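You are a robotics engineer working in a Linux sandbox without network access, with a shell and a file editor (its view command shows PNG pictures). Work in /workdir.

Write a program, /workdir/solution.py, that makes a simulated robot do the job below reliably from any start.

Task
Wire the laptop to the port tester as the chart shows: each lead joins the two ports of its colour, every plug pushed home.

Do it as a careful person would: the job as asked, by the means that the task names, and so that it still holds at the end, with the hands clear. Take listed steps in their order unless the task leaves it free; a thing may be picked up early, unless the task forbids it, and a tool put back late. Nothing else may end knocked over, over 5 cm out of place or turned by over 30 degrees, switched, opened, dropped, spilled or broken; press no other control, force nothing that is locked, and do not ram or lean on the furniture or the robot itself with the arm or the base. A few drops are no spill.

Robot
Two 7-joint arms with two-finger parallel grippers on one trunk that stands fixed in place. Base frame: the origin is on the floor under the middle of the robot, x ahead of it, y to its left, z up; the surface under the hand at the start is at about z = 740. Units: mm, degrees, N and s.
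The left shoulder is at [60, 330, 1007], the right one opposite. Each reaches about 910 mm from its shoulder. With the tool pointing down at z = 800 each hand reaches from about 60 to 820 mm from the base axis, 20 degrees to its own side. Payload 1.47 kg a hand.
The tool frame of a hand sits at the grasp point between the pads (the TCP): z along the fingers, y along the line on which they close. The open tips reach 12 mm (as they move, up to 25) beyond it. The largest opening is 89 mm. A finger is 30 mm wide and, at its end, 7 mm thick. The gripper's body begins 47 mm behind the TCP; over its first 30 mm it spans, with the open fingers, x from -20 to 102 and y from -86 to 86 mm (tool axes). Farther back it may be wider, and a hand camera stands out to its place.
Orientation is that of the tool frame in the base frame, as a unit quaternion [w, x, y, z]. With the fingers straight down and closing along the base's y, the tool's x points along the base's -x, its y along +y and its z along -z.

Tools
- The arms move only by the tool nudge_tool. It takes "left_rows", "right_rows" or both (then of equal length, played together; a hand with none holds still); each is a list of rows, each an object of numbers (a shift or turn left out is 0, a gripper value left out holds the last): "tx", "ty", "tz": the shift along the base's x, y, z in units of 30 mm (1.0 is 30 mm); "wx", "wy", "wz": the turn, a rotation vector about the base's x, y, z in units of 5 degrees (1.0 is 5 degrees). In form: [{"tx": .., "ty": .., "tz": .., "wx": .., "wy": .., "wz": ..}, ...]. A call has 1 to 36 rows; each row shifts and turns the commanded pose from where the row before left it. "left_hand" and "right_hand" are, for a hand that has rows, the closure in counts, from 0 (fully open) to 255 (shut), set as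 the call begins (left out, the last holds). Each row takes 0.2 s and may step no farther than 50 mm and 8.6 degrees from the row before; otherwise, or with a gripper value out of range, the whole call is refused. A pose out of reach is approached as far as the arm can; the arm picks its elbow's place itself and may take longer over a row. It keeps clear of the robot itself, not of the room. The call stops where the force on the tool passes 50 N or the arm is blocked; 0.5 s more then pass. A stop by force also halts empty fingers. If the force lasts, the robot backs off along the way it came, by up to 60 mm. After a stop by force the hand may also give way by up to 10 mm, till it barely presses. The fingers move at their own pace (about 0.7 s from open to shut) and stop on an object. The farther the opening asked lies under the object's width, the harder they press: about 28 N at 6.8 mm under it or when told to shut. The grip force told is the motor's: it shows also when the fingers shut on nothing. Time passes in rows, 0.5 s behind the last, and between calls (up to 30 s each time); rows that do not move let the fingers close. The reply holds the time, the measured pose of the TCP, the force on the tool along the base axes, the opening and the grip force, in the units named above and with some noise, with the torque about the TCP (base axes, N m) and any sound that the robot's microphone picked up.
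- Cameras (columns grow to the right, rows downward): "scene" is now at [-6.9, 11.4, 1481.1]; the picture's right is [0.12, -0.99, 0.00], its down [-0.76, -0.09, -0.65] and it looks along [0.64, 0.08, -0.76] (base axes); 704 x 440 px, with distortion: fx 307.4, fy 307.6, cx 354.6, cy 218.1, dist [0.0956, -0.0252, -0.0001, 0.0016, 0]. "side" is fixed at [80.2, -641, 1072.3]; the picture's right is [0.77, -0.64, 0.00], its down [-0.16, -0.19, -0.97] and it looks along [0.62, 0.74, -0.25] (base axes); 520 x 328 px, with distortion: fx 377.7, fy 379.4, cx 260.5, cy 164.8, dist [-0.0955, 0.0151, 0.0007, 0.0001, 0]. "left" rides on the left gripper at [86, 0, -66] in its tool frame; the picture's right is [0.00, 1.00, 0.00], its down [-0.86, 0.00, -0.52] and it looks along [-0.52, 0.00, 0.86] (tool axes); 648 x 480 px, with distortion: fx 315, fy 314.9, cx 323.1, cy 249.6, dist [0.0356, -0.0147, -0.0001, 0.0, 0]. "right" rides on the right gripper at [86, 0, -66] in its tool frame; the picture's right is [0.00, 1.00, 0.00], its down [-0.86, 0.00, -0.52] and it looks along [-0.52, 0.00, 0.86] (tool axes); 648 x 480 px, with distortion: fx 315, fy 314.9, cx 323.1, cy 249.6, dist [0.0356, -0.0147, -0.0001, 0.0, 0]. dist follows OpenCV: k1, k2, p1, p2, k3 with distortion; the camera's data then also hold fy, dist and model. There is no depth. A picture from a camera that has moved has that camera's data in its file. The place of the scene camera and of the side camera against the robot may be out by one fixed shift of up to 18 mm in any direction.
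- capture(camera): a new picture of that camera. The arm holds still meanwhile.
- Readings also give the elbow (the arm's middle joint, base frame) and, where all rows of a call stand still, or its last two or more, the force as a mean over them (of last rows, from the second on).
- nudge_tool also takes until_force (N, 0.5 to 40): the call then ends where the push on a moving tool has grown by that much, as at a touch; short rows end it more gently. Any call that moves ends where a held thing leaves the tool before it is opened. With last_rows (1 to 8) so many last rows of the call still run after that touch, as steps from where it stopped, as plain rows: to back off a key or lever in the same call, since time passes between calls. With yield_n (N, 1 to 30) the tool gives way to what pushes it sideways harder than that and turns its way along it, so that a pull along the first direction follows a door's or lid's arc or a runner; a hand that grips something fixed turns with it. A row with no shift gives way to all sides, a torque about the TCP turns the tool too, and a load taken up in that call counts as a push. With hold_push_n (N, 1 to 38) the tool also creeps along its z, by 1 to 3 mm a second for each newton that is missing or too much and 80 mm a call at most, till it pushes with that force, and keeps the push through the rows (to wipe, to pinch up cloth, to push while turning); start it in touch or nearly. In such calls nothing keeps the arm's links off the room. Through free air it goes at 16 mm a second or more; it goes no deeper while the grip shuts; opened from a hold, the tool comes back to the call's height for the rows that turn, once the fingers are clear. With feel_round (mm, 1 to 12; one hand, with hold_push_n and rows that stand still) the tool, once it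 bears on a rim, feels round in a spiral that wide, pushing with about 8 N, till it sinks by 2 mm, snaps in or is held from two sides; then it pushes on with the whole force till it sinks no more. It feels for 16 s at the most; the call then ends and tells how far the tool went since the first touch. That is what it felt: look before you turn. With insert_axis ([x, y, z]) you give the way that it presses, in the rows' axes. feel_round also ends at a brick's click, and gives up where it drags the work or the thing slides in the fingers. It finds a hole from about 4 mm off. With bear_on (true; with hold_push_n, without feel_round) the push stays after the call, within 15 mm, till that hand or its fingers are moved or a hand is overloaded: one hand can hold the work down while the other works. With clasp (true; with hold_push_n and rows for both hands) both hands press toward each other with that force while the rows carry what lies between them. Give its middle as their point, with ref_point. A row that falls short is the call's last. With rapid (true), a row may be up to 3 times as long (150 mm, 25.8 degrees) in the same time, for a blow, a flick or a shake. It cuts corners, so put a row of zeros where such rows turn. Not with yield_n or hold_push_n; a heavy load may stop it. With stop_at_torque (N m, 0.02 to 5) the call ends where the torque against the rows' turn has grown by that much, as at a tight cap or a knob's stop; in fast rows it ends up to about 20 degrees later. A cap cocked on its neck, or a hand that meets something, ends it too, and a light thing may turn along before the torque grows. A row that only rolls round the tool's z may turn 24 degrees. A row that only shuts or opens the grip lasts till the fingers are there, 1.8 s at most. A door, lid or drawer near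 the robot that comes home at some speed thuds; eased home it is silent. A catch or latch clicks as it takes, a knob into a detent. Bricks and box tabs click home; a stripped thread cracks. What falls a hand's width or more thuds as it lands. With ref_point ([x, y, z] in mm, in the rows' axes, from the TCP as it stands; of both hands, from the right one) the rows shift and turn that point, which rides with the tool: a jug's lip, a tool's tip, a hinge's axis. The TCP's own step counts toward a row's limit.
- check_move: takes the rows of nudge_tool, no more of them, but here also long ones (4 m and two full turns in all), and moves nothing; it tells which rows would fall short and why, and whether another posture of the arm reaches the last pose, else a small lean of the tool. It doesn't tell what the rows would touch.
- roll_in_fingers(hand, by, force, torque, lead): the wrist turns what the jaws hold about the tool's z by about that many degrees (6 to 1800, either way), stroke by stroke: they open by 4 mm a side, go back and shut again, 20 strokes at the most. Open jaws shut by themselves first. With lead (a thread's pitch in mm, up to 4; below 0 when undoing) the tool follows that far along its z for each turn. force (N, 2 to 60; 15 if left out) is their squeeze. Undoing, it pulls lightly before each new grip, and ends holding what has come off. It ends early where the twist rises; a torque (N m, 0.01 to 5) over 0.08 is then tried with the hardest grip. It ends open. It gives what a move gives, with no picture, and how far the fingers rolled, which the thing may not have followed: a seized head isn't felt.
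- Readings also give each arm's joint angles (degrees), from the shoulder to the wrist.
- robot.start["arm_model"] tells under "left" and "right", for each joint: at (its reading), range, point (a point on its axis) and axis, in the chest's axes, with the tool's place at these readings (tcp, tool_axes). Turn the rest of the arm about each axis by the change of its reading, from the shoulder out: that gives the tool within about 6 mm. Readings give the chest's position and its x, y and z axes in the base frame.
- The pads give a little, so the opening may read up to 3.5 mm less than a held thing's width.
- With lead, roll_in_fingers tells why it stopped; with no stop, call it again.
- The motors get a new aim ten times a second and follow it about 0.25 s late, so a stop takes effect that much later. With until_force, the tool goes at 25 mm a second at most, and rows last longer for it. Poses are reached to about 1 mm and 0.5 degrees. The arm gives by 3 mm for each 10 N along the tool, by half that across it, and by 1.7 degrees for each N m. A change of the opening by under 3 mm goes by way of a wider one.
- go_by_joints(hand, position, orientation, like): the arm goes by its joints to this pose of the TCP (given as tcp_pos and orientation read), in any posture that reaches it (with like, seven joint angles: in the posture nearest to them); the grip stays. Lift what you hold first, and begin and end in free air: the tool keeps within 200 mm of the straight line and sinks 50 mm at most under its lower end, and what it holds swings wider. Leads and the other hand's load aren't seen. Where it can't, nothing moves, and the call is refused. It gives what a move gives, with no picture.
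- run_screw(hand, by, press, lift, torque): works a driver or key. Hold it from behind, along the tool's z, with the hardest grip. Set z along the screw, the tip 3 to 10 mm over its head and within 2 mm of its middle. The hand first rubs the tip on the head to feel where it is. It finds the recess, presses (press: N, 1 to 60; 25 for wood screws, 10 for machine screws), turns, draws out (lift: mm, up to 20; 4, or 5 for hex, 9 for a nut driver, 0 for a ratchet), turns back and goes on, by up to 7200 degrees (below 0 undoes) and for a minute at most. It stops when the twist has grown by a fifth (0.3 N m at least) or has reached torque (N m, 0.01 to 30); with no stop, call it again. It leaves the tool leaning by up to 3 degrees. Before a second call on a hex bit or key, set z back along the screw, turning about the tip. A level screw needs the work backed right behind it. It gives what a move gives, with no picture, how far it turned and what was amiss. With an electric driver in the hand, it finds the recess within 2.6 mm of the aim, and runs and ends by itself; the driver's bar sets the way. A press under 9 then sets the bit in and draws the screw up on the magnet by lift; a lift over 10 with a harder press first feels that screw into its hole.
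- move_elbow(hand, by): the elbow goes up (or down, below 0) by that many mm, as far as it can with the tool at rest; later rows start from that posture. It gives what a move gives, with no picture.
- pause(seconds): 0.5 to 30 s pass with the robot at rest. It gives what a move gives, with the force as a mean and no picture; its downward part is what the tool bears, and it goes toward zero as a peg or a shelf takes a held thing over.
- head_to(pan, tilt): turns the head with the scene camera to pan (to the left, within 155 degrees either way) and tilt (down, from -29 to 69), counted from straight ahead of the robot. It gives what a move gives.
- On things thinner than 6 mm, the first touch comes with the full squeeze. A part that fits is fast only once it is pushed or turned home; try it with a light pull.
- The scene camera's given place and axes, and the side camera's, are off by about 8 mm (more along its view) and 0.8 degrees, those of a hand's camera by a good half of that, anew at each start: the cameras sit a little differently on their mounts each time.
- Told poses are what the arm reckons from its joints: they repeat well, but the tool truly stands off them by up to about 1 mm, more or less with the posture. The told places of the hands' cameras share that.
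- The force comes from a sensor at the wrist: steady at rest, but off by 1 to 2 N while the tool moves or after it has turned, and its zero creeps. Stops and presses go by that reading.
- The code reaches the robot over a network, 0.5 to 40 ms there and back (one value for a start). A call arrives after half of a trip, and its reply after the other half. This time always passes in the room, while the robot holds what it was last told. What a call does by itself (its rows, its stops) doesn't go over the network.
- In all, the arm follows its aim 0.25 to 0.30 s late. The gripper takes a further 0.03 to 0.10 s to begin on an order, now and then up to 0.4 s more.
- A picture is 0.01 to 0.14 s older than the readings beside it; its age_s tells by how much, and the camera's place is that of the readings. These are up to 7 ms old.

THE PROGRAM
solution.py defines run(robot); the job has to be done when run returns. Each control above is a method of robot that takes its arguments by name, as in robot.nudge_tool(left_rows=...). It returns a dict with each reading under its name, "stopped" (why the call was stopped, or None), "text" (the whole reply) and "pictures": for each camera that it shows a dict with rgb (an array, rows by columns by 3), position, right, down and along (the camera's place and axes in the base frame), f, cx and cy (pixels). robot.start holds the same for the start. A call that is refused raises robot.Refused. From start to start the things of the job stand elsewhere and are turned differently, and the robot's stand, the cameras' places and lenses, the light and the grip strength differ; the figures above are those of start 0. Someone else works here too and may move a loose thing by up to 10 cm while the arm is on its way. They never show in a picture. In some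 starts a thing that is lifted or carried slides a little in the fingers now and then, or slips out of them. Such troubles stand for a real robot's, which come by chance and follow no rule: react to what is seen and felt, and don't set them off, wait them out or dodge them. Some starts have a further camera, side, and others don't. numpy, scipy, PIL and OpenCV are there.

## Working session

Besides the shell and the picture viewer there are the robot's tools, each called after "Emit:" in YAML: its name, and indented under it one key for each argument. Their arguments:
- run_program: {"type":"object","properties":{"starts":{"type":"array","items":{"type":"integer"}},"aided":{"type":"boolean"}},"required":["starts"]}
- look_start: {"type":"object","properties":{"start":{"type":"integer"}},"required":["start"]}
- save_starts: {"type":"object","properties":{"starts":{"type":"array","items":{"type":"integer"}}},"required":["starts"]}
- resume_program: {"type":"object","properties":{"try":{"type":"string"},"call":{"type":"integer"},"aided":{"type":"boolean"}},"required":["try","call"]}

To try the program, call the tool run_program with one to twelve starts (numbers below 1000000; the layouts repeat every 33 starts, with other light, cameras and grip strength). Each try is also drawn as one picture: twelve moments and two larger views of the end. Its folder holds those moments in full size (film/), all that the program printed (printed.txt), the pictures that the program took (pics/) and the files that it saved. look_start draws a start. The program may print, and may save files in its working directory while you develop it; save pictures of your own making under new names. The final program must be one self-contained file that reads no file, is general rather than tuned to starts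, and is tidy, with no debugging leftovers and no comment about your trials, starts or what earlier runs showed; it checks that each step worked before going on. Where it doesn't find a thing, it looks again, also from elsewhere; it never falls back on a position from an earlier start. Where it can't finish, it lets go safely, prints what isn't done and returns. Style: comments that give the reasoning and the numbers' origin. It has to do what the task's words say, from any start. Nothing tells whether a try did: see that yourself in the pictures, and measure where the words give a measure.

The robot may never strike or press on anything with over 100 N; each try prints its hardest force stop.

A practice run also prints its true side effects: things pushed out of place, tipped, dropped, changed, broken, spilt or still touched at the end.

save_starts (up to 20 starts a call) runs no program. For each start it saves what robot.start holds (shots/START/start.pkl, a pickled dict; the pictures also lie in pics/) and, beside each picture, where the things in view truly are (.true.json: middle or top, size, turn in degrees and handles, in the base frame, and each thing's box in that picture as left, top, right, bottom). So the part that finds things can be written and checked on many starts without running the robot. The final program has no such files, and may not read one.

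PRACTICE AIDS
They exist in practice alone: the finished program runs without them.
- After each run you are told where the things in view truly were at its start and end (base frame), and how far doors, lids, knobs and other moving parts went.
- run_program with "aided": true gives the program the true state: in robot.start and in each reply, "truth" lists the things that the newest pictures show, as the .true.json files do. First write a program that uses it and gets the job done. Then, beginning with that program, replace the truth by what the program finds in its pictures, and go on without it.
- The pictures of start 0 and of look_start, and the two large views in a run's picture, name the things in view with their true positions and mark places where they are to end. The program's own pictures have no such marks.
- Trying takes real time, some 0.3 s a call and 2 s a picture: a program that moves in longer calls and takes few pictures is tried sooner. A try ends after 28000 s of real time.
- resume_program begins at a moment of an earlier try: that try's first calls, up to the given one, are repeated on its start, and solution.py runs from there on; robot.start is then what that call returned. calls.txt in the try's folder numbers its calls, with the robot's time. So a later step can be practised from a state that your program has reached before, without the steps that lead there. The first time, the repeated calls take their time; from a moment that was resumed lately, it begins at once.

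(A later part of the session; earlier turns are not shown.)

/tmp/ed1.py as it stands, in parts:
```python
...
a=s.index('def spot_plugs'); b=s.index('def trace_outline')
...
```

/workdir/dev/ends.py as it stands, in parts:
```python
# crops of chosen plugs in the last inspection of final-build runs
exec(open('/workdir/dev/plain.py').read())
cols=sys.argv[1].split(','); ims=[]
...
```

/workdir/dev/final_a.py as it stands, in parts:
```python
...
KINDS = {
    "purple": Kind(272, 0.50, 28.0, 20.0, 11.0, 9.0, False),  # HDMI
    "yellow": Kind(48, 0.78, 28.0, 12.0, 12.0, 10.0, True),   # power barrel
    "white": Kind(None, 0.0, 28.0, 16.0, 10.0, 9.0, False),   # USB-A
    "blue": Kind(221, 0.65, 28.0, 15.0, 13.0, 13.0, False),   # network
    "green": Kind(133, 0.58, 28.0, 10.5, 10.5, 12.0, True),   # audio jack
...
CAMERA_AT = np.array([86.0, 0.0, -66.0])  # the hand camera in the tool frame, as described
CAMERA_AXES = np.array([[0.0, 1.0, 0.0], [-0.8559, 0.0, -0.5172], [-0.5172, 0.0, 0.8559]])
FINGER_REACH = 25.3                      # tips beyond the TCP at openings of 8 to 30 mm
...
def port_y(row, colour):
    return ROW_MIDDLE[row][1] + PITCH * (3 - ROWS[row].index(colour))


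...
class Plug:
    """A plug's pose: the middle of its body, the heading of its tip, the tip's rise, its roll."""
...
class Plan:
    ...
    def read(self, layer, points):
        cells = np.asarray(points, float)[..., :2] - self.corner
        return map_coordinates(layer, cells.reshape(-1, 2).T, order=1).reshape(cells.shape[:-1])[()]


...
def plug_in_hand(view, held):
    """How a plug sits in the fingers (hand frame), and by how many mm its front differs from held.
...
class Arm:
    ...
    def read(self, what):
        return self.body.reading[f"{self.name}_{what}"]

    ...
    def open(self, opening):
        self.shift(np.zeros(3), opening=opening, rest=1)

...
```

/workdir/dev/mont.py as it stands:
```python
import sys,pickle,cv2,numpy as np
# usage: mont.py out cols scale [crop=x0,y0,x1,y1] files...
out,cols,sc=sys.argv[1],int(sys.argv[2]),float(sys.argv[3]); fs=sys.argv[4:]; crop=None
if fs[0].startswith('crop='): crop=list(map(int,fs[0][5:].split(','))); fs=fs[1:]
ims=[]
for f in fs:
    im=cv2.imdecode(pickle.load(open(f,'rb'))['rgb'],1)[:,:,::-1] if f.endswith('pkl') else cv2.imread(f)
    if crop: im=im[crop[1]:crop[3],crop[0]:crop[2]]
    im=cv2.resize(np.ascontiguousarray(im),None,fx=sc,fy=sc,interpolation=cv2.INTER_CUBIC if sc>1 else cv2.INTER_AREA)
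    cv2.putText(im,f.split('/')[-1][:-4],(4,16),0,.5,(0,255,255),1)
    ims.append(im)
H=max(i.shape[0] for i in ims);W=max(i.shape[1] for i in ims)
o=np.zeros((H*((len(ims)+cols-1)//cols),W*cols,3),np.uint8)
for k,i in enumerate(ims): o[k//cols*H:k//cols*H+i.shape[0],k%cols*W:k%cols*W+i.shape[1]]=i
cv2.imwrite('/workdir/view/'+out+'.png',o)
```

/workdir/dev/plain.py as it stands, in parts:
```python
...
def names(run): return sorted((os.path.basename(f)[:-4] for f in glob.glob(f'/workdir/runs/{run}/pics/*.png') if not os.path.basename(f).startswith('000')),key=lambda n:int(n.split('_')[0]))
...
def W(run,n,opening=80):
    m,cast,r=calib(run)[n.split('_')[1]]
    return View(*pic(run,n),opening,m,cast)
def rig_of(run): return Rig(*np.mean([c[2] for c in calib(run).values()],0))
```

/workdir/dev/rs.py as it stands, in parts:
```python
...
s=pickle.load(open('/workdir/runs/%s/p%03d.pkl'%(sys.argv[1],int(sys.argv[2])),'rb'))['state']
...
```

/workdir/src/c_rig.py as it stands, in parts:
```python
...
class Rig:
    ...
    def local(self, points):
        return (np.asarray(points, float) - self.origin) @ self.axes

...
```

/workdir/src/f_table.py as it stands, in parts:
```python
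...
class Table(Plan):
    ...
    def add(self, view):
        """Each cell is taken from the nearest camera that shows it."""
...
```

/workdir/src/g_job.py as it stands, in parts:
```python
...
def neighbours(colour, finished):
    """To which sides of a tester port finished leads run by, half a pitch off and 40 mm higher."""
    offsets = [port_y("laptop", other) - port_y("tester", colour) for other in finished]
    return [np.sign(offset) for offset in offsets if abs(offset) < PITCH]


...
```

View /workdir/view/a.png

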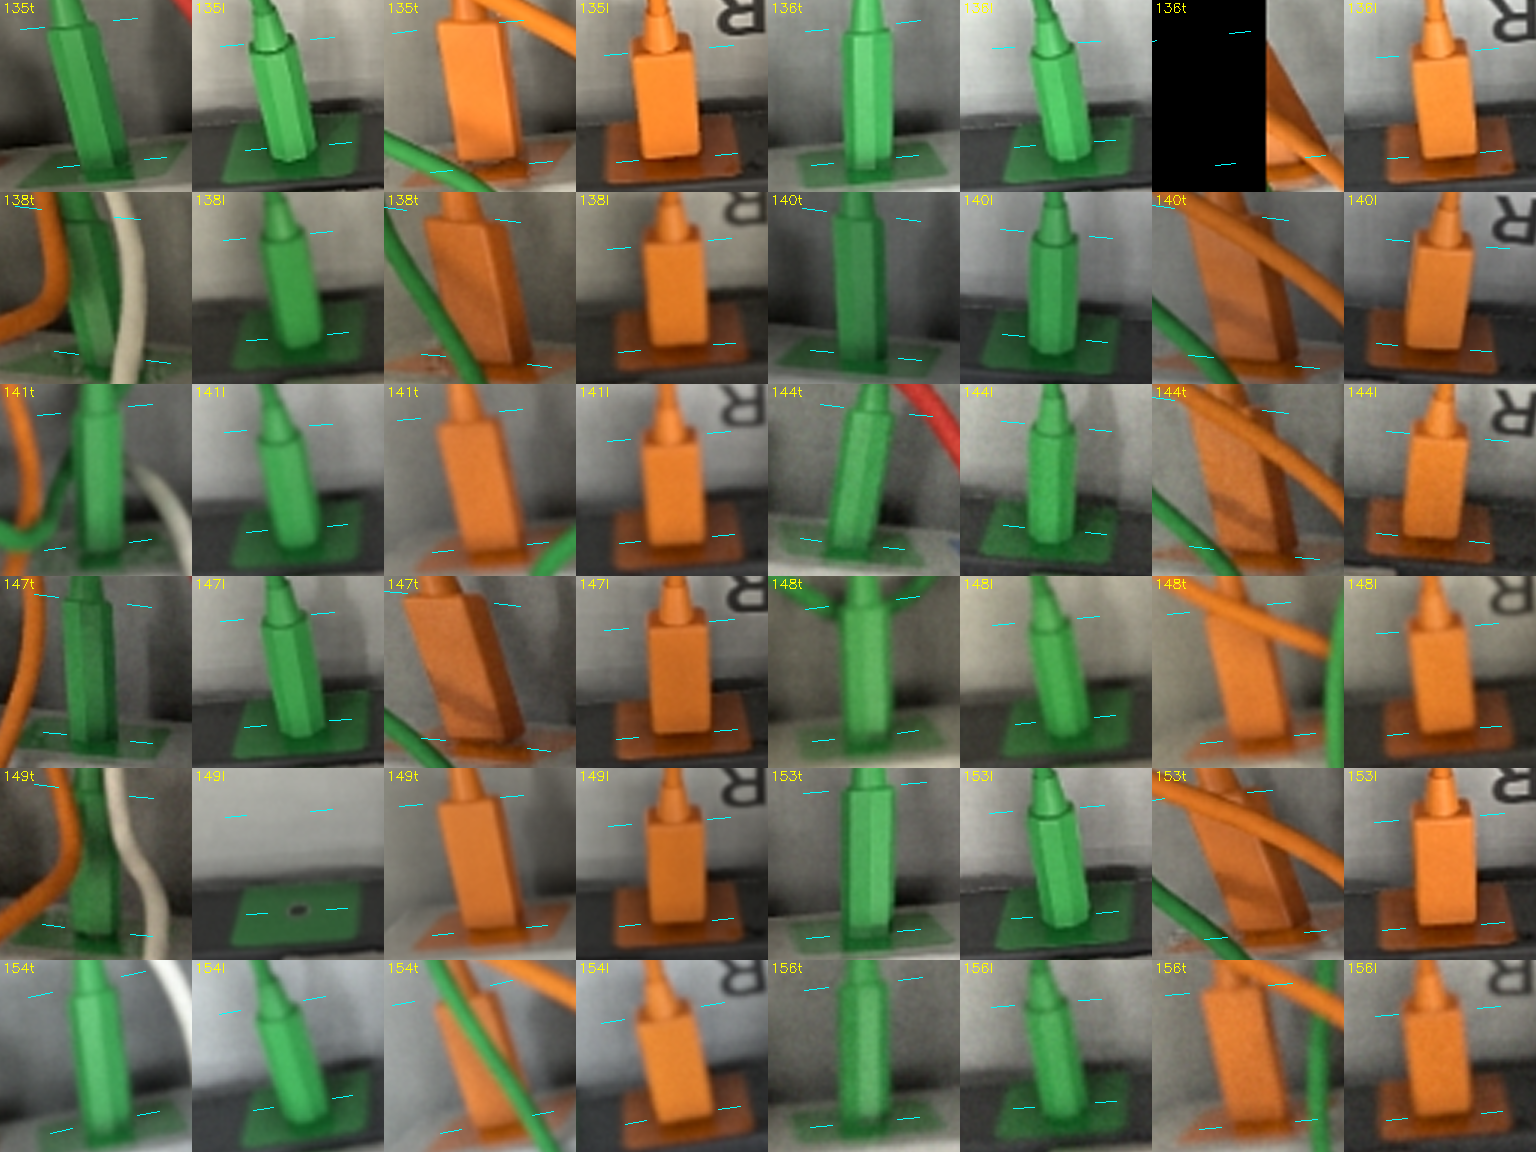

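```bash
cd /workdir && cat > dev/m.sh <<'E'
# m.sh run cols scale n n n...
r=$1; c=$2; s=$3; shift 3; f=""
for n in "$@"; do f="$f $(ls /workdir/runs/$r/pics/${n}_*.png | head -1)"; done
python /workdir/dev/mont.py a $c $s $f
E
sh dev/m.sh 034_start144 4 0.6 304 334 335 338 348 357 371 376 388 394 405 422 439 472 505 533; sed -n 275,312p runs/034_start144/calls.txt | awk '{printf "%s:%s%s ", $1,$2,substr($4,1,1)}'
```

```text
275:581.9n 276:584.7n 277:586.2n 278:595.0n 279:596.7n 280:599.3n 281:600.1n 282:601.9n 283:609.8n 284:611.1n 285:612.9n 286:614.1n 287:615.6n 288:619.0n 289:619.0c 290:619.6c 291:623.1n 292:625.9n 293:625.9c 294:627.5n 295:627.5c 296:629.8n 297:631.6n 298:633.0n 299:634.1n 300:635.7n 301:638.7n 302:638.7c 303:639.3c 304:643.9n 305:643.9c 306:644.5c 307:649.8n 308:652.5n 309:652.5c 310:654.1n 311:654.1c 312:656.4n 
```

View /workdir/view/a.png

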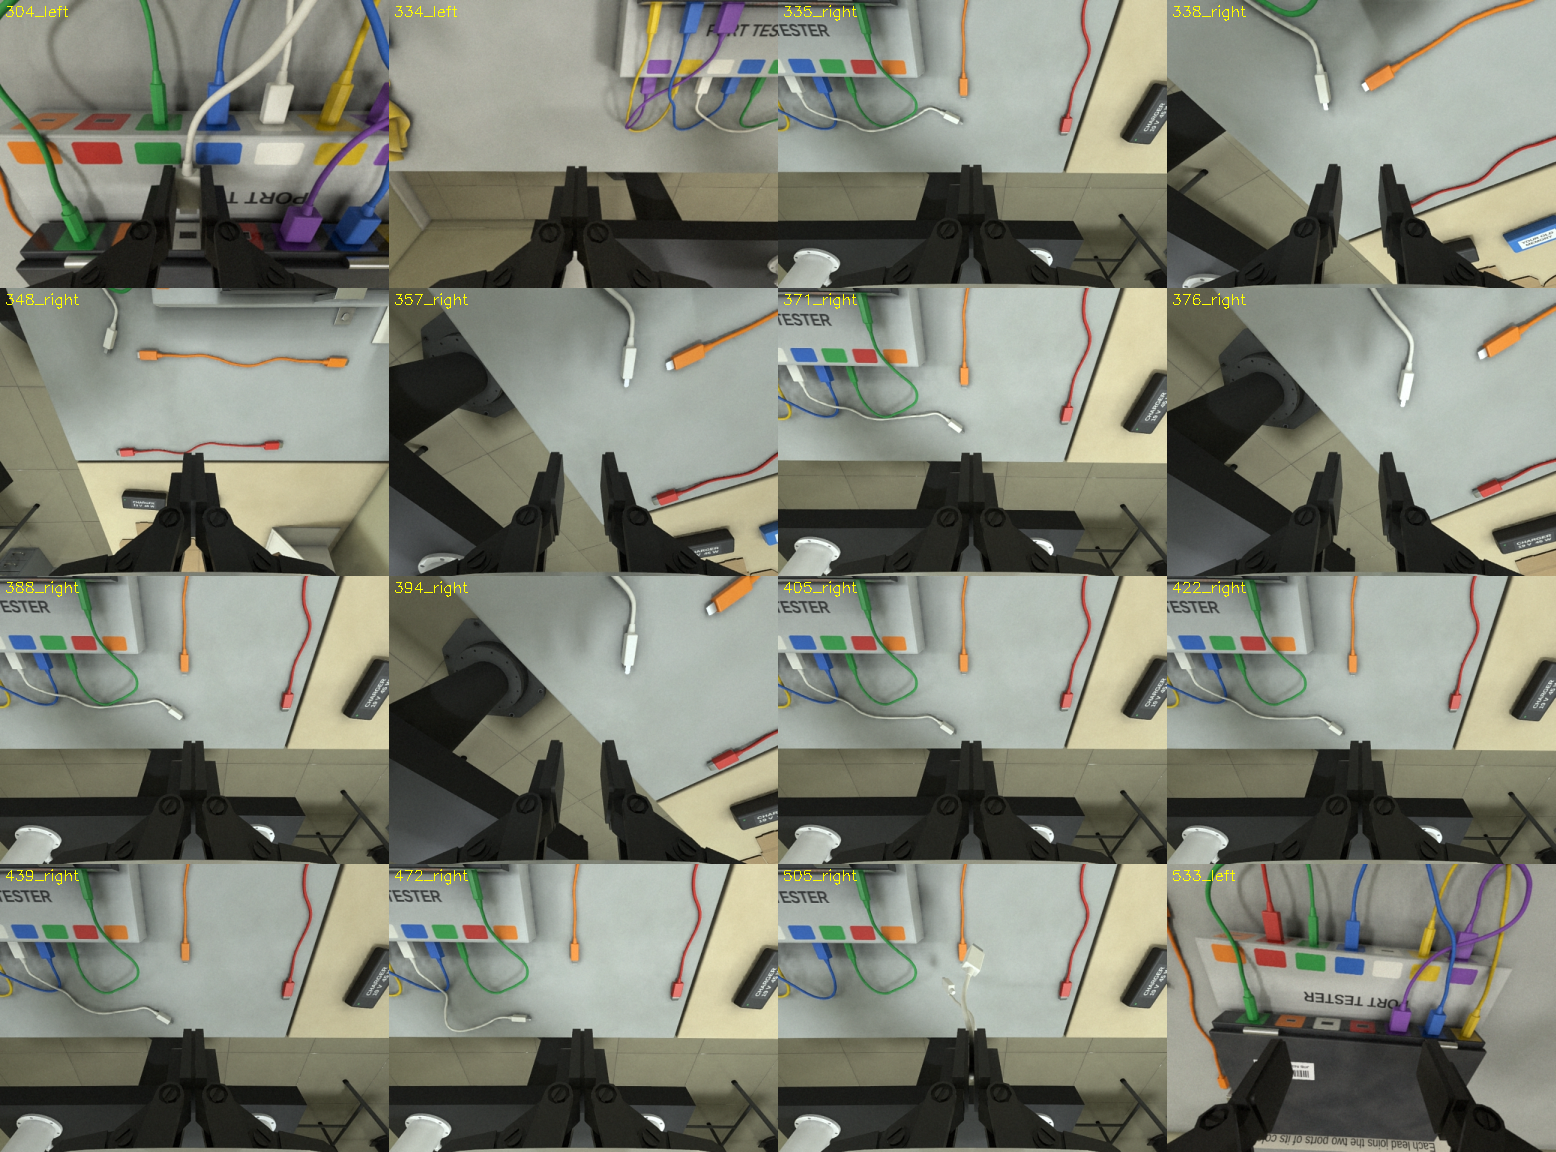

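```bash
cd /workdir && cat dev/rs.py; python - <<'E'
exec(open('/workdir/dev/plain.py').read())
run='034_start144'
L=[l.split() for l in open(f'/workdir/runs/{run}/calls.txt')]
N=iter(names(run)); s=''
for l in L:
    if l[3]=='capture': s+=' <%s=%s>'%(l[0],next(N).replace('_left','l').replace('_right','r'))
    else: s+=' %s'%l[1]
i=s.index('=296l'); j=s.index('=521r'); print(s[i-10:j+10])
E
python dev/mont.py a 4 1.9 crop=220,230,420,430 runs/034_start144/pics/{282_left,304_left,996_right,622_left}.png; cp view/a.png view/b.png;  python dev/mont.py a 4 1.9 crop=200,50,400,250 runs/034_start144/pics/{296_left,298_left,374_right,391_right}.png; python -c "
import cv2,numpy as np
cv2.imwrite('/workdir/view/a.png',np.vstack([cv2.imread('/workdir/view/b.png'),cv2.imread('/workdir/view/a.png')]))"; sed -n 1,60p src/a_head.py
```

```text
# rs.py run pic [extra.py]: build solution.py to resume after that picture
import sys,pickle,os
s=pickle.load(open('/workdir/runs/%s/p%03d.pkl'%(sys.argv[1],int(sys.argv[2])),'rb'))['state']
os.system('sh /workdir/dev/mk.sh')
open('/workdir/solution.py','a').write('\n_RESUME=%r\n'%s+''.join(open(f).read() for f in sys.argv[3:]))
print('call',s['call'],len(s['home']),'home')
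523.7 <254=296l> 525.3 <256=298l> 527.7 530.6 531.3 532.7 537.1 <262=304l> 538.1 541.1 543.1 547.8 550.4 568.6 570.1 573.1 573.8 575.6 576.6 580.0 581.9 584.7 586.2 595.0 596.7 599.3 600.1 601.9 609.8 611.1 612.9 614.1 615.6 619.0 <289=334l> <290=335r> 623.1 625.9 <293=338r> 627.5 <295=340r> 629.8 631.6 633.0 634.1 635.7 638.7 <302=347l> <303=348r> 643.9 <305=351l> <306=352r> 649.8 652.5 <309=355r> 654.1 <311=357r> 656.4 659.3 660.0 661.4 666.6 668.4 669.5 670.6 673.0 674.9 678.2 <323=370l> <324=371r> 682.2 684.8 <327=374r> 686.4 <329=376r> 688.7 691.1 691.9 693.3 694.5 696.0 699.9 <337=384l> <338=385r> 705.0 <340=387l> <341=388r> 710.6 713.2 <344=391r> 714.8 <346=394r> 717.1 719.5 721.1 726.6 728.4 729.5 730.5 732.9 736.5 <356=404l> <357=405r> 740.5 742.8 <360=408r> 744.4 <362=410r> 746.7 748.5 749.9 751.0 752.6 756.4 <369=418l> <370=419r> 761.3 <372=421l> <373=422r> 766.9 769.2 <376=425r> 770.9 <378=427r> 773.1 775.5 777.1 782.7 784.4 785.6 786.6 789.0 792.3 <388=438l> <389=439r> 796.3 799.3 <392=442r> 800.9 <394=444r> 803.2 804.9 806.3 810.4 812.1 813.5 815.1 818.7 <403=453l> <404=454r> 822.5 825.9 <407=457r> 827.5 <409=459r> 829.9 833.0 833.7 835.1 839.8 841.6 842.7 843.7 846.1 849.7 <420=471l> <421=472r> 853.9 857.1 <424=475r> 858.7 <426=477r> 861.2 864.4 865.2 866.7 872.2 874.0 875.2 876.2 878.7 882.3 <437=489l> <438=490r> 886.4 889.6 <441=493r> 891.2 <443=495r> 893.3 895.1 896.5 899.9 901.7 902.9 904.5 908.2 <452=504l> <453=505r> 912.5 914.7 <456=508r> 916.3 <458=510r> 918.7 921.5 922.3 923.6 931.5 933.5 937.5 942.6 944.3 <468=521r> 945
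"""Wire the laptop to the port tester: seven leads, each between the two ports of its colour.

The hand cameras are first calibrated on the coloured patches round the ports. Then, for each lead,
a hand takes one plug from above, lifts the lead clear of the others, trails it onto free table and
plugs in; the other plug is picked up from where it came to lie and goes into the other row. The two
ends of a lead are alike, so either may go into either row. A grasp is checked by the fingers'
opening, a plug by its snap, and all ports by pictures at the end.

Units: mm, degrees, N. A heading is a direction on the table, counted from the base's x to its y.
"""
from collections import namedtuple
from functools import lru_cache
from itertools import permutations

import cv2
import numpy as np
from scipy.ndimage import gaussian_filter1d, map_coordinates
from scipy.optimize import least_squares
from scipy.spatial.transform import Rotation

# ----------------------------------------------------------------------------------------------
# The parts. Sizes are measured in hand-camera pictures, hue and saturation after white balance.
# ----------------------------------------------------------------------------------------------

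Kind = namedtuple("Kind", "hue sat length width height tip round")
KINDS = {
    "purple": Kind(272, 0.50, 28.0, 20.0, 11.0, 9.0, False),  # HDMI
    "yellow": Kind(48, 0.78, 28.0, 12.0, 12.0, 10.0, True),   # power barrel
    "white": Kind(None, 0.0, 28.0, 16.0, 10.0, 9.0, False),   # USB-A
    "blue": Kind(221, 0.65, 28.0, 15.0, 13.0, 13.0, False),   # network
    "green": Kind(133, 0.58, 28.0, 10.5, 10.5, 12.0, True),   # audio jack
    "red": Kind(3, 0.72, 28.0, 16.0, 10.0, 9.0, False),       # USB-A
    "orange": Kind(24, 0.75, 28.0, 13.0, 8.0, 7.0, False),    # USB-C
}
RELIEF = 8.0     # the cone between a plug's body and its cable
CABLE = 260.0    # between the two cones
CABLE_Z = 3.0    # the middle of a cable that lies on the table

# The ports from left to right, as the chart shows them.
ROWS = {
    "tester": ("purple", "yellow", "white", "blue", "green", "red", "orange"),
    "laptop": ("yellow", "blue", "purple", "red", "white", "orange", "green"),
}
# The rig's frame: origin on the table under the tester's middle port, x into the ports, z up.
PITCH = 42.0
ROW_MIDDLE = {"tester": (0.0, 0.0, 26.0), "laptop": (80.0, 21.0, 66.0)}
TESTER_BOX = ((0.0, 300.0), (-155.0, 176.0), (0.0, 50.4))
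LAPTOP_BOX = ((80.0, 300.0), (-144.0, 166.0), (50.4, 92.0))
STRIP = 215.0       # from the table's front edge to the tester
LOOP_REACH = 110.0  # how far the loop of a finished lead stands out before the tester

TABLE_Z = 740.0                          # from the robot's description; refined by touch
CAMERA_AT = np.array([86.0, 0.0, -66.0])  # the hand camera in the tool frame, as described
CAMERA_AXES = np.array([[0.0, 1.0, 0.0], [-0.8559, 0.0, -0.5172], [-0.5172, 0.0, 0.8559]])
FINGER_REACH = 25.3                      # tips beyond the TCP at openings of 8 to 30 mm
FINGER_HALF = 15.0                       # half a finger's width
GRIP = -6.0                              # along a plug from its middle: its shoulder stands 5 mm proud
NOSE_GRIPS = (13.0, 19.0)                # by its front, good only for drawing it out of a corner
UP = np.array([0.0, 0.0, 1.0])
FLIP = np.diag([-1.0, 1.0, -1.0])  # between the tool frame and the hand frame (x ahead, z up)
```

View /workdir/view/a.png

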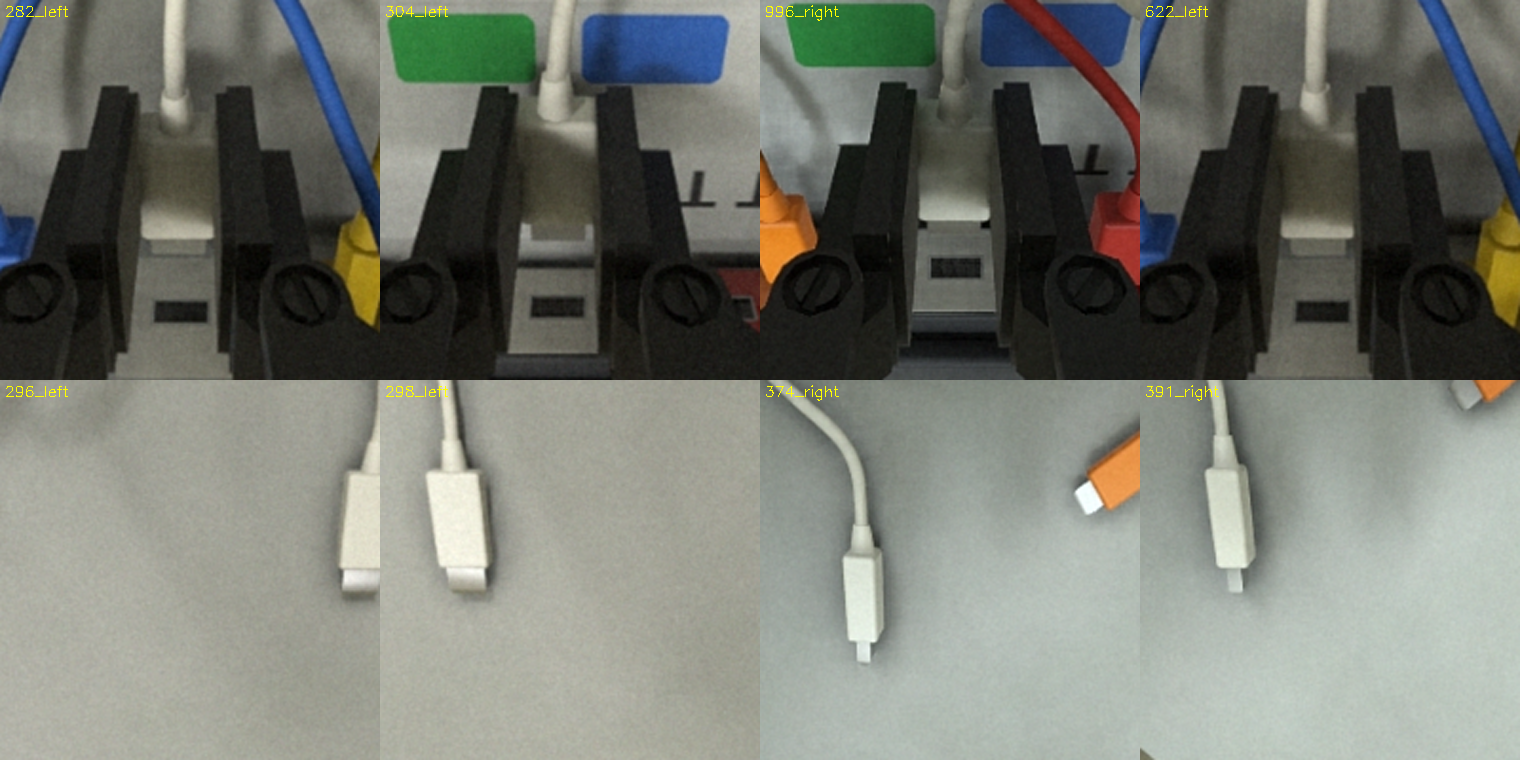

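```bash
cd /workdir && python - <<'E'
exec(open('/workdir/dev/plain.py').read())
run='034_start144'
for n in ['282_left','304_left','622_left','996_right']:
  v=W(run,n,16)
  held=Plug('white',(6,0,-FINGER_REACH+5-0.7,0,0,0))
  s,sh=plug_in_hand(v,held); print(n,s.pose,s.quality,sh)
E
sh dev/m.sh 034_start144 4 0.6 607 632 641 651 661 679 719 728 738 793 809 846 893 949 965 984
```

```text
282_left [  6.73   0.   -19.79   0.    -1.5    0.  ] 0.8420411646366119 1.2000000000000082
304_left [  9.72   0.   -17.37   0.     0.     0.  ] 0.7805436193943023 5.200000000000012
622_left [  6.85   0.   -20.67   0.     1.5    0.  ] 0.8926879942417144 1.000000000000007
996_right [  4.39   0.   -20.61   0.    -6.     0.  ] 1.0205561935901641 -1.5999999999999943
```

View /workdir/view/a.png

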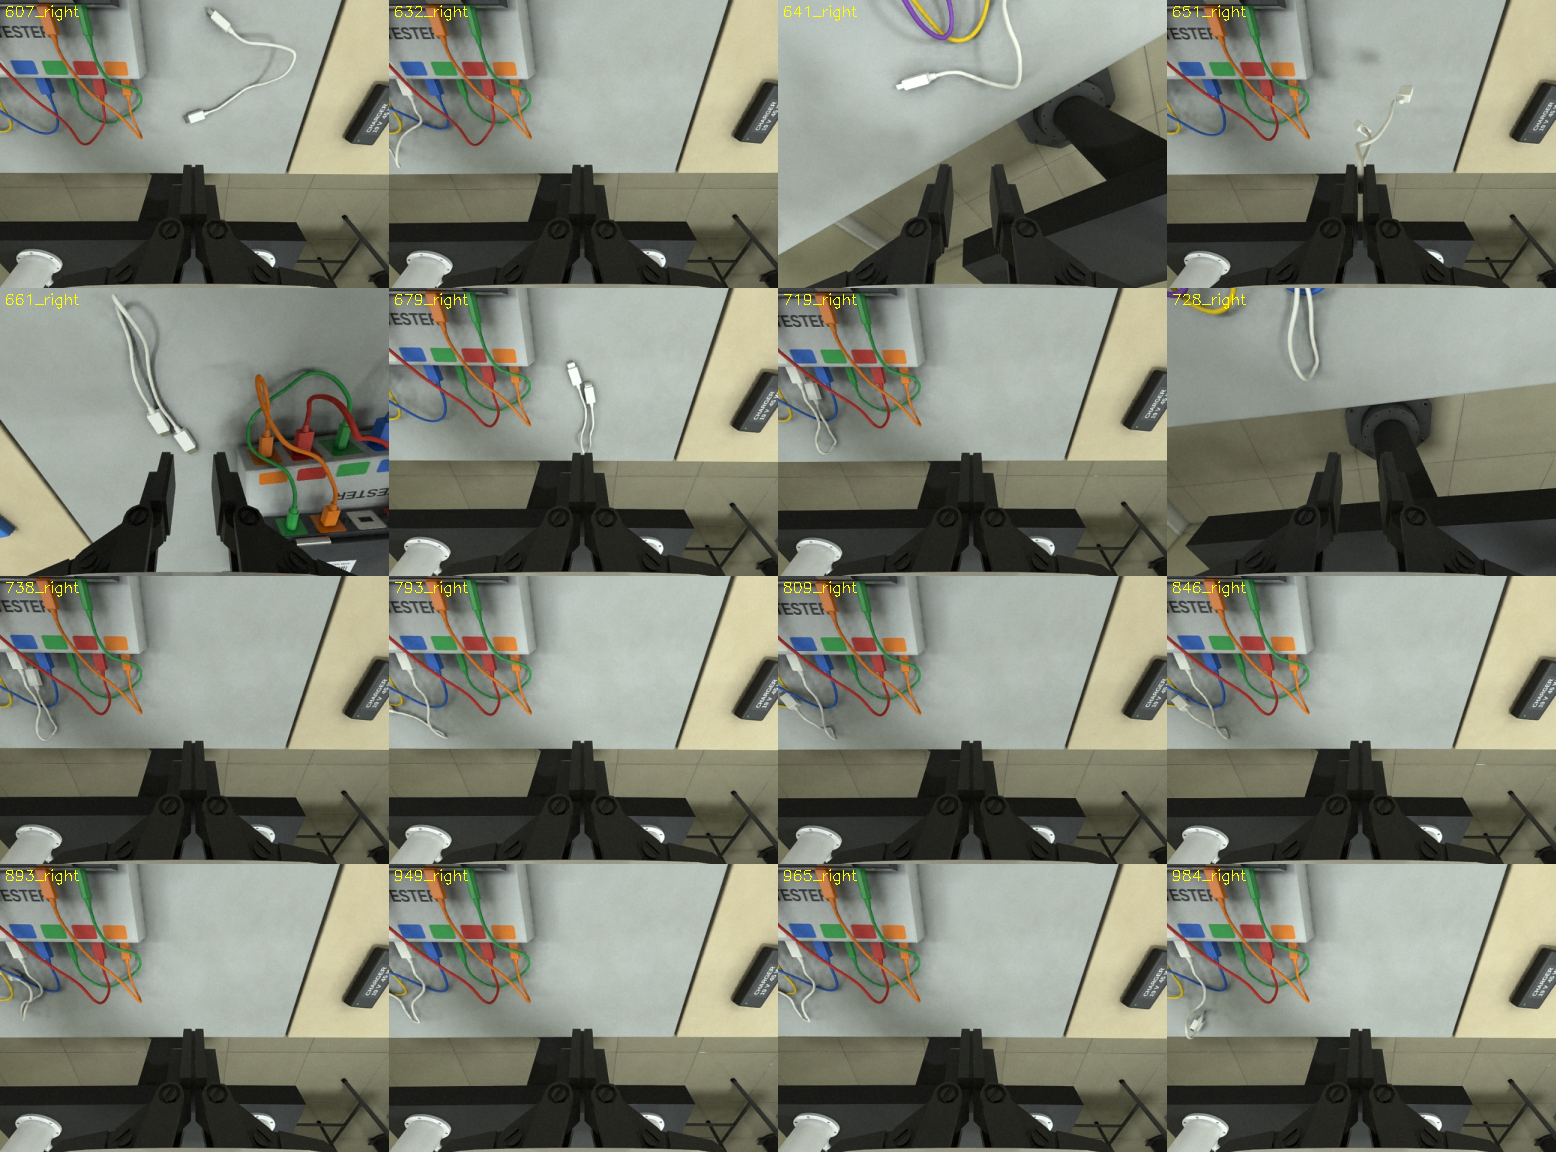

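```bash
cd /workdir && p=runs/034_start144/pics; python dev/mont.py b 3 1.6 crop=160,160,480,480 $p/{505_right,651_right,650_left}.png; python dev/mont.py a 3 0.79 $p/{490_right,493_right,495_right,631_left,637_right,639_right}.png; python -c "
import cv2,numpy as np
a,b=cv2.imread('/workdir/view/b.png'),cv2.imread('/workdir/view/a.png')
cv2.imwrite('/workdir/view/a.png',np.vstack([a,cv2.resize(b,(a.shape[1],b.shape[0]))]))"; cat src/e_arm.py
```

```text
# ----------------------------------------------------------------------------------------------
# Moving
# ----------------------------------------------------------------------------------------------

class Arm:
    """One arm with its camera. Rows are relative, so it keeps track of the commanded pose."""

    def __init__(self, body, name):
        self.body, self.name = body, name
        self.side = 1.0 if name == "left" else -1.0
        start = body.robot.start
        self.shoulder = np.add(start["arm_model"][name]["point"][0], start["chest position"])
        self.mount, self.cast, self.rig = np.zeros(6), np.ones(3), None
        self.aim, self.aim_axes = self.place, self.axes
        self.width = self.held = None  # of what it holds: the opening, and a plug's pose in the hand frame

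    def read(self, what):
        return self.body.reading[f"{self.name}_{what}"]

    @property
    def place(self):
        return np.array(self.read("tcp_pos"), float)

    @property
    def axes(self):
        return Rotation.from_quat(np.roll(self.read("orientation"), -1)).as_matrix()

    @property
    def opening(self):
        return self.read("grip_width")

    @property
    def holding(self):
        return self.width is not None and abs(self.opening - self.width) < 1.5

    @property
    def lean(self):
        return np.degrees(np.arcsin(-self.aim_axes[2, 0]))

    @property
    def tilt(self):
        return np.degrees(np.arctan2(self.aim_axes[2, 1], -self.aim_axes[2, 2]))

    @property
    def heading(self):
        return self.wound(heading_of(-self.aim_axes[:, 0]), self.aim, self.read("joint angles")[6])

    def wound(self, heading, place, wrist=0.0):
        """heading plus the whole turns that bring the last joint nearest to the angle wrist.

        That joint is at 0 when the hand heads for its own shoulder. Headings counted this way can
        be blended straight: the joint then never has to pass its stops at 175 degrees.
        """
        middle = heading_of(place - self.shoulder) + self.side * (180.0 + wrist)
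        return middle + wrap(heading - middle)

    def slack(self, place, lean=0.0):
        """How far from stretched the arm is with the TCP at place, the fingers down or leaning along x.

        From arm_model: the wrist is 247 mm behind the TCP and 76 mm inward, and 648 mm from the shoulder at most.
        """
        offset = np.asarray(place, float) - 247.0 * tool_axes(0.0, lean)[:, 2] - self.shoulder
        return 648.0 - np.hypot(np.hypot(offset[..., 0], offset[..., 1]) - 76.0, offset[..., 2])

    def within(self, place, margin=10.0, lean=0.0):
        """place, drawn toward the shoulder as far as needed to be in reach."""
        inward = -toward(heading_of(place - self.shoulder))
        return next(place + d * inward for d in np.arange(0.0, 900.0, 4.0) if self.slack(place + d * inward, lean) > margin)

    def bearable(self, heading, place, limit=150.0):
        """The wound heading, cut to what the last joint can do without the elbow swinging out."""
        middle = heading_of(place - self.shoulder) + self.side * 180.0
        return np.clip(heading, middle - limit, middle + limit)

    def reaches(self, tips, heading, margin, limit):
        """Whether the fingertips get there with margin to spare and the last joint within limit."""
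        heading = self.wound(heading, tips)
        return (self.slack(tips + FINGER_REACH * UP) > margin) & (self.bearable(heading, tips, limit) == heading)

    def wrist_limit(self, place):
        """Near the last joint's stop the robot swings the elbow out. That is harmless while the upper
        arm leans ahead; where it stands upright, the swing runs on into the shoulder's stop.

        The table, from the link lengths in arm_model, gives the TCP's distance at which it is upright.
        """
        upright = np.interp(place[2] - self.shoulder[2], (-237, -171, -107, -17, 93), (350, 402, 445, 480, 492))
        return np.interp(np.linalg.norm((place - self.shoulder)[:2]) - upright, (10, 60), (150, 200))

    def route(self, stops, step=40.0, ramp=2):
        """Poses, one a row, through stops of (place, heading[, lean[, tilt]]), easing in and out over ramp rows."""
        knots = np.array([(*self.aim, self.heading, self.lean, self.tilt)]
                         + [(*s[0], self.bearable(s[1], s[0], self.wrist_limit(s[0])), *s[2:], 0.0, 0.0)[:6] for s in stops])
        legs = np.diff(knots, axis=0)
        rows = np.maximum(np.linalg.norm(legs[:, :3], axis=1) / step, np.linalg.norm(legs[:, 3:], axis=1) / 7.8)
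        marks = np.r_[0.0, np.cumsum(rows + 1e-6)]
        pace = np.zeros(0)
        while pace.sum() < marks[-1]:
            index = np.arange(len(pace) + 1)
            pace = np.minimum((np.minimum(index, index[::-1]) + 0.7) / ramp, 1.0)
        along = marks[-1] * np.cumsum(pace) / pace.sum()
        poses = np.stack([np.interp(along, marks, column) for column in knots.T], 1)
        return [(pose[:3], tool_axes(*pose[3:])) for pose in poses]

    def go(self, *stops, step=40.0, ramp=2, **options):
        return self.body.play({self: self.route(stops, step, ramp)}, **options)

    def shift(self, by, step=40.0, **options):
        """Move straight, in even rows, without turning."""
        count = max(1, int(np.ceil(np.linalg.norm(by) / step)))
        poses = [(self.aim + np.multiply(by, i / count), self.aim_axes) for i in range(1, count + 1)]
        return self.body.play({self: poses}, **options)

    def open(self, opening):
        self.shift(np.zeros(3), opening=opening, rest=1)

    def shut(self):
        self.shift(np.zeros(3), opening=0, rest=2)

    def unwind(self, place, heading):
        """Go to a pose in the plain posture: elbow up, last joint on the near side of its stops."""
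        azimuth = heading_of(place - self.shoulder)
        like = [-self.side * azimuth, 10.0, 0.0, 110.0, 0.0, 60.0, self.side * (heading - azimuth) - 180.0]
        orientation = np.roll(Rotation.from_matrix(tool_axes(heading)).as_quat(), 1)
        try:
            self.body.reading = self.body.listen(self.body.robot.go_by_joints(
                hand=self.name, position=list(map(float, place)), orientation=list(map(float, orientation)),
                like=list(map(float, np.clip(like, -175, 175)))))
            self.aim, self.aim_axes = self.place, self.axes
        except self.body.robot.Refused:
            note("REFUSED unwind")
            self.go((place, heading))
        note("unwind", self.name, self.place - place, self.read("joint angles"), self.body.reading["stopped"])

    def look(self):
        picture = self.body.listen(self.body.robot.capture(camera=self.name))["pictures"][self.name]
        return View(picture, self.place, self.opening, self.mount, self.cast)


class Body:
    """The robot with its newest readings."""

    def __init__(self, robot):
        self.robot, self.reading = robot, robot.start
        self.snapped = False  # a plug has gone home during the last move
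        self.popped = False   # one has come out since the ports were last looked at
        self.arms = [Arm(self, "left"), Arm(self, "right")]

    def listen(self, reply):
        """Note the sounds in a reply: a plug snaps as it goes home, and pops as it leaves its seat."""
        sounds = "".join(line for line in reply["text"].splitlines() if line.startswith("heard"))
        self.snapped |= "snap" in sounds
        self.popped |= "pop" in sounds
        return reply

    def play(self, routes, opening=None, rest=0, **options):
        """Run each arm's poses together; rest adds still rows. True if nothing stopped them."""
        count = max(map(len, routes.values())) + rest
        self.snapped = False
        for first in range(0, count, 36):
            call, paths = dict(options), {}
            for arm, poses in routes.items():
                path = paths[arm] = [(arm.aim, arm.aim_axes)]
                path += [poses[min(i, len(poses) - 1)] for i in range(first, min(first + 36, count))]
                call[f"{arm.name}_rows"] = [row_between(a, b) for a, b in zip(path, path[1:])]
                if opening is not None:
                    call[f"{arm.name}_hand"] = int(np.clip(round((88.9 - opening) * 255 / 88.9), 0, 255))
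            forces = {arm: np.array(arm.read("contact_force")) for arm in routes}
            self.reading = self.listen(self.robot.nudge_tool(**call))
            stopped = bool(self.reading["stopped"])
            for arm, path in paths.items():
                arm.aim, arm.aim_axes = path[-1]
                off = Rotation.from_matrix(arm.axes @ arm.aim_axes.T).as_rotvec(degrees=True)
                trace(arm, off, options)
                lag = arm.place - arm.aim
                astray = np.linalg.norm(lag) > 4.0 or np.linalg.norm(off) > 2.0
                pressing = (arm.read("contact_force") - forces[arm]) @ lag > 7 * np.linalg.norm(lag)
                stopped |= astray
                # A stop or a row out of reach moves the robot's own aim to where the tool is.
                # A tool that presses on something lags behind its aim, which stays.
                # Otherwise the reading scatters round the aim, and only nudges our copy of it.
                trust = 1.0 if self.reading["stopped"] else 0.0 if pressing else 1.0 if astray else 0.25
                arm.aim = arm.aim + trust * lag
                arm.aim_axes = Rotation.from_rotvec(trust * off, degrees=True).as_matrix() @ arm.aim_axes
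            if stopped:
                return False
        return True


def row_between(a, b):
    """The row from one pose to the next, in nudge_tool's units and within its limit of 8.6 degrees."""
    shift = (b[0] - a[0]) / 30.0
    spin = Rotation.from_matrix(b[1] @ a[1].T).as_rotvec(degrees=True)
    spin *= min(1.0, 8.5 / max(np.linalg.norm(spin), 1e-9)) / 5.0
    return dict(zip(("tx", "ty", "tz", "wx", "wy", "wz"), map(float, (*shift, *spin))))
```

View /workdir/view/a.png

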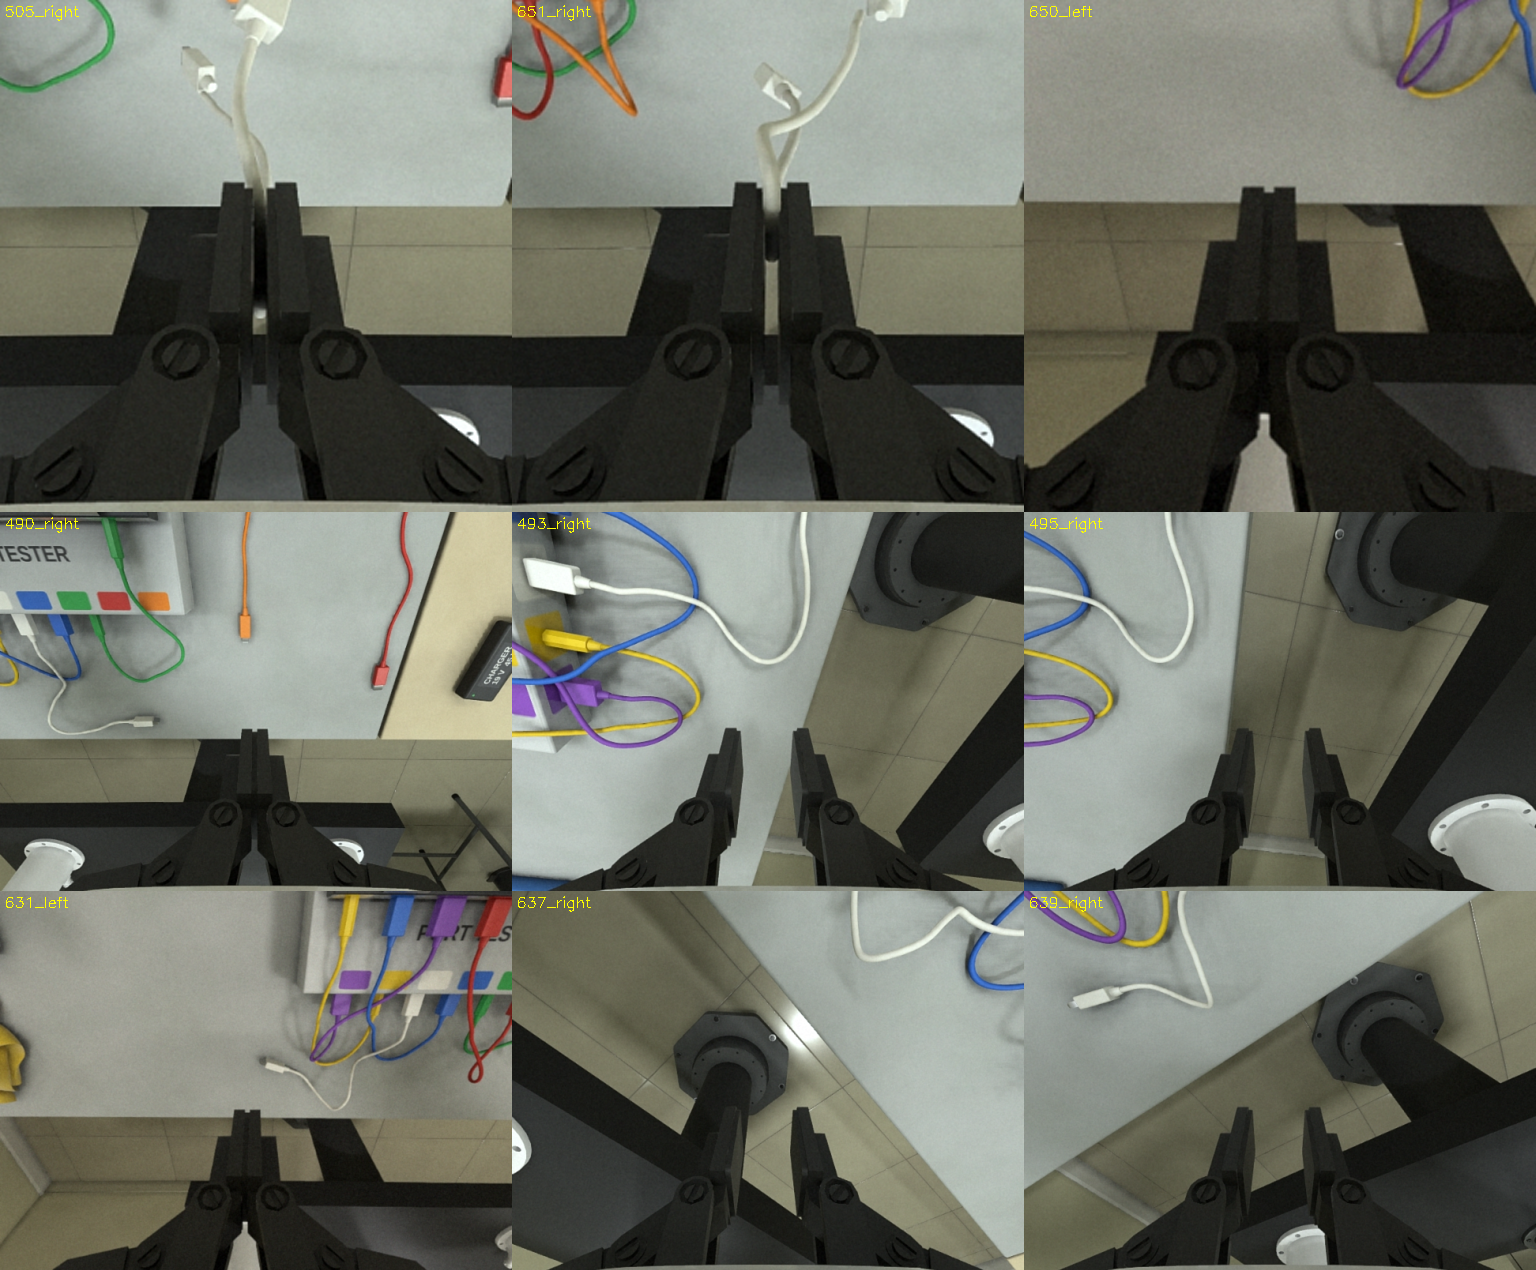

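```bash
cd /workdir && python - <<'E'
exec(open('/workdir/dev/plain.py').read())
import re,collections
S=collections.defaultdict(list)
for d in sorted(glob.glob('runs/0*')):
    run=os.path.basename(d)
    if run<'016': continue
    if os.path.exists(d+'/log.txt'):
        done=set()
        for blk in open(d+'/log.txt').read().split('# JOB ')[1:]:
            a,c,row=blk.split()[:3]
            ok='# pushed' in blk
            if '# contact' in blk:
                nb=len(neighbours(c,[x for r,x in done if r=='laptop' and x!=c])) if row=='tester' else 0
                if any(x==c and r!=row for r,x in done): S[c,row,a,nb].append('.' if ok and 'NOSNAP' not in blk else 'r' if ok else 'X')
            if ok: done.add((row,c))
    elif run.startswith('034'):
        rig=rig_of(run); seq=[]
        for n in names(run)[14:]:
            p=json.load(open(f'/workdir/runs/{run}/pics/{n}.json'))
            A=np.array([p['right'],p['down'],p['along']]).T@CAMERA_AXES; t=rig.local(np.array(p['position'])-A@CAMERA_AT)
            if t[2]<95:
                row='tester' if t[2]<60 else 'laptop'; c=min(KINDS,key=lambda c:abs(port_y(row,c)-t[1])); seq.append((row,c,n.split('_')[1]))
        for i,(row,c,a) in enumerate(seq):
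            done={s[:2] for s in seq[:i]}
            if i and seq[i-1]==seq[i]: continue
            nb=len(neighbours(c,[x for r,x in done if r=='laptop' and x!=c])) if row=='tester' else 0
            if any(x==c and r!=row for r,x in done): S[c,row,a,nb].append('X' if (row,c) in {s[:2] for s in seq[i+1:]} else '.')
for k in sorted(S): print(k,''.join(S[k]))
E
```

```text
('blue', 'tester', 'left', 2) ..
('blue', 'tester', 'right', 0) ..........................................................
('blue', 'tester', 'right', 1) .
('blue', 'tester', 'right', 2) .
('green', 'tester', 'left', 0) .......................
('green', 'tester', 'left', 1) ....
('green', 'tester', 'left', 2) ......
('green', 'tester', 'right', 0) .....
('green', 'tester', 'right', 1) .....
('green', 'tester', 'right', 2) .......r.....X.X.
('orange', 'laptop', 'left', 0) ..........
('orange', 'laptop', 'right', 0) ..................................................
('purple', 'laptop', 'left', 0) ...............................
('purple', 'laptop', 'right', 0) ............................
('red', 'laptop', 'left', 0) .................................
('red', 'laptop', 'right', 0) ............................
('white', 'laptop', 'left', 0) .........X..
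('white', 'laptop', 'right', 0) ..................................................
('white', 'tester', 'left', 2) X
('yellow', 'tester', 'left', 0) .
('yellow', 'tester', 'left', 1) .....
('yellow', 'tester', 'left', 2) .......
('yellow', 'tester', 'right', 0) ........X...............
('yellow', 'tester', 'right', 1) ................
('yellow', 'tester', 'right', 2) ....X....
```

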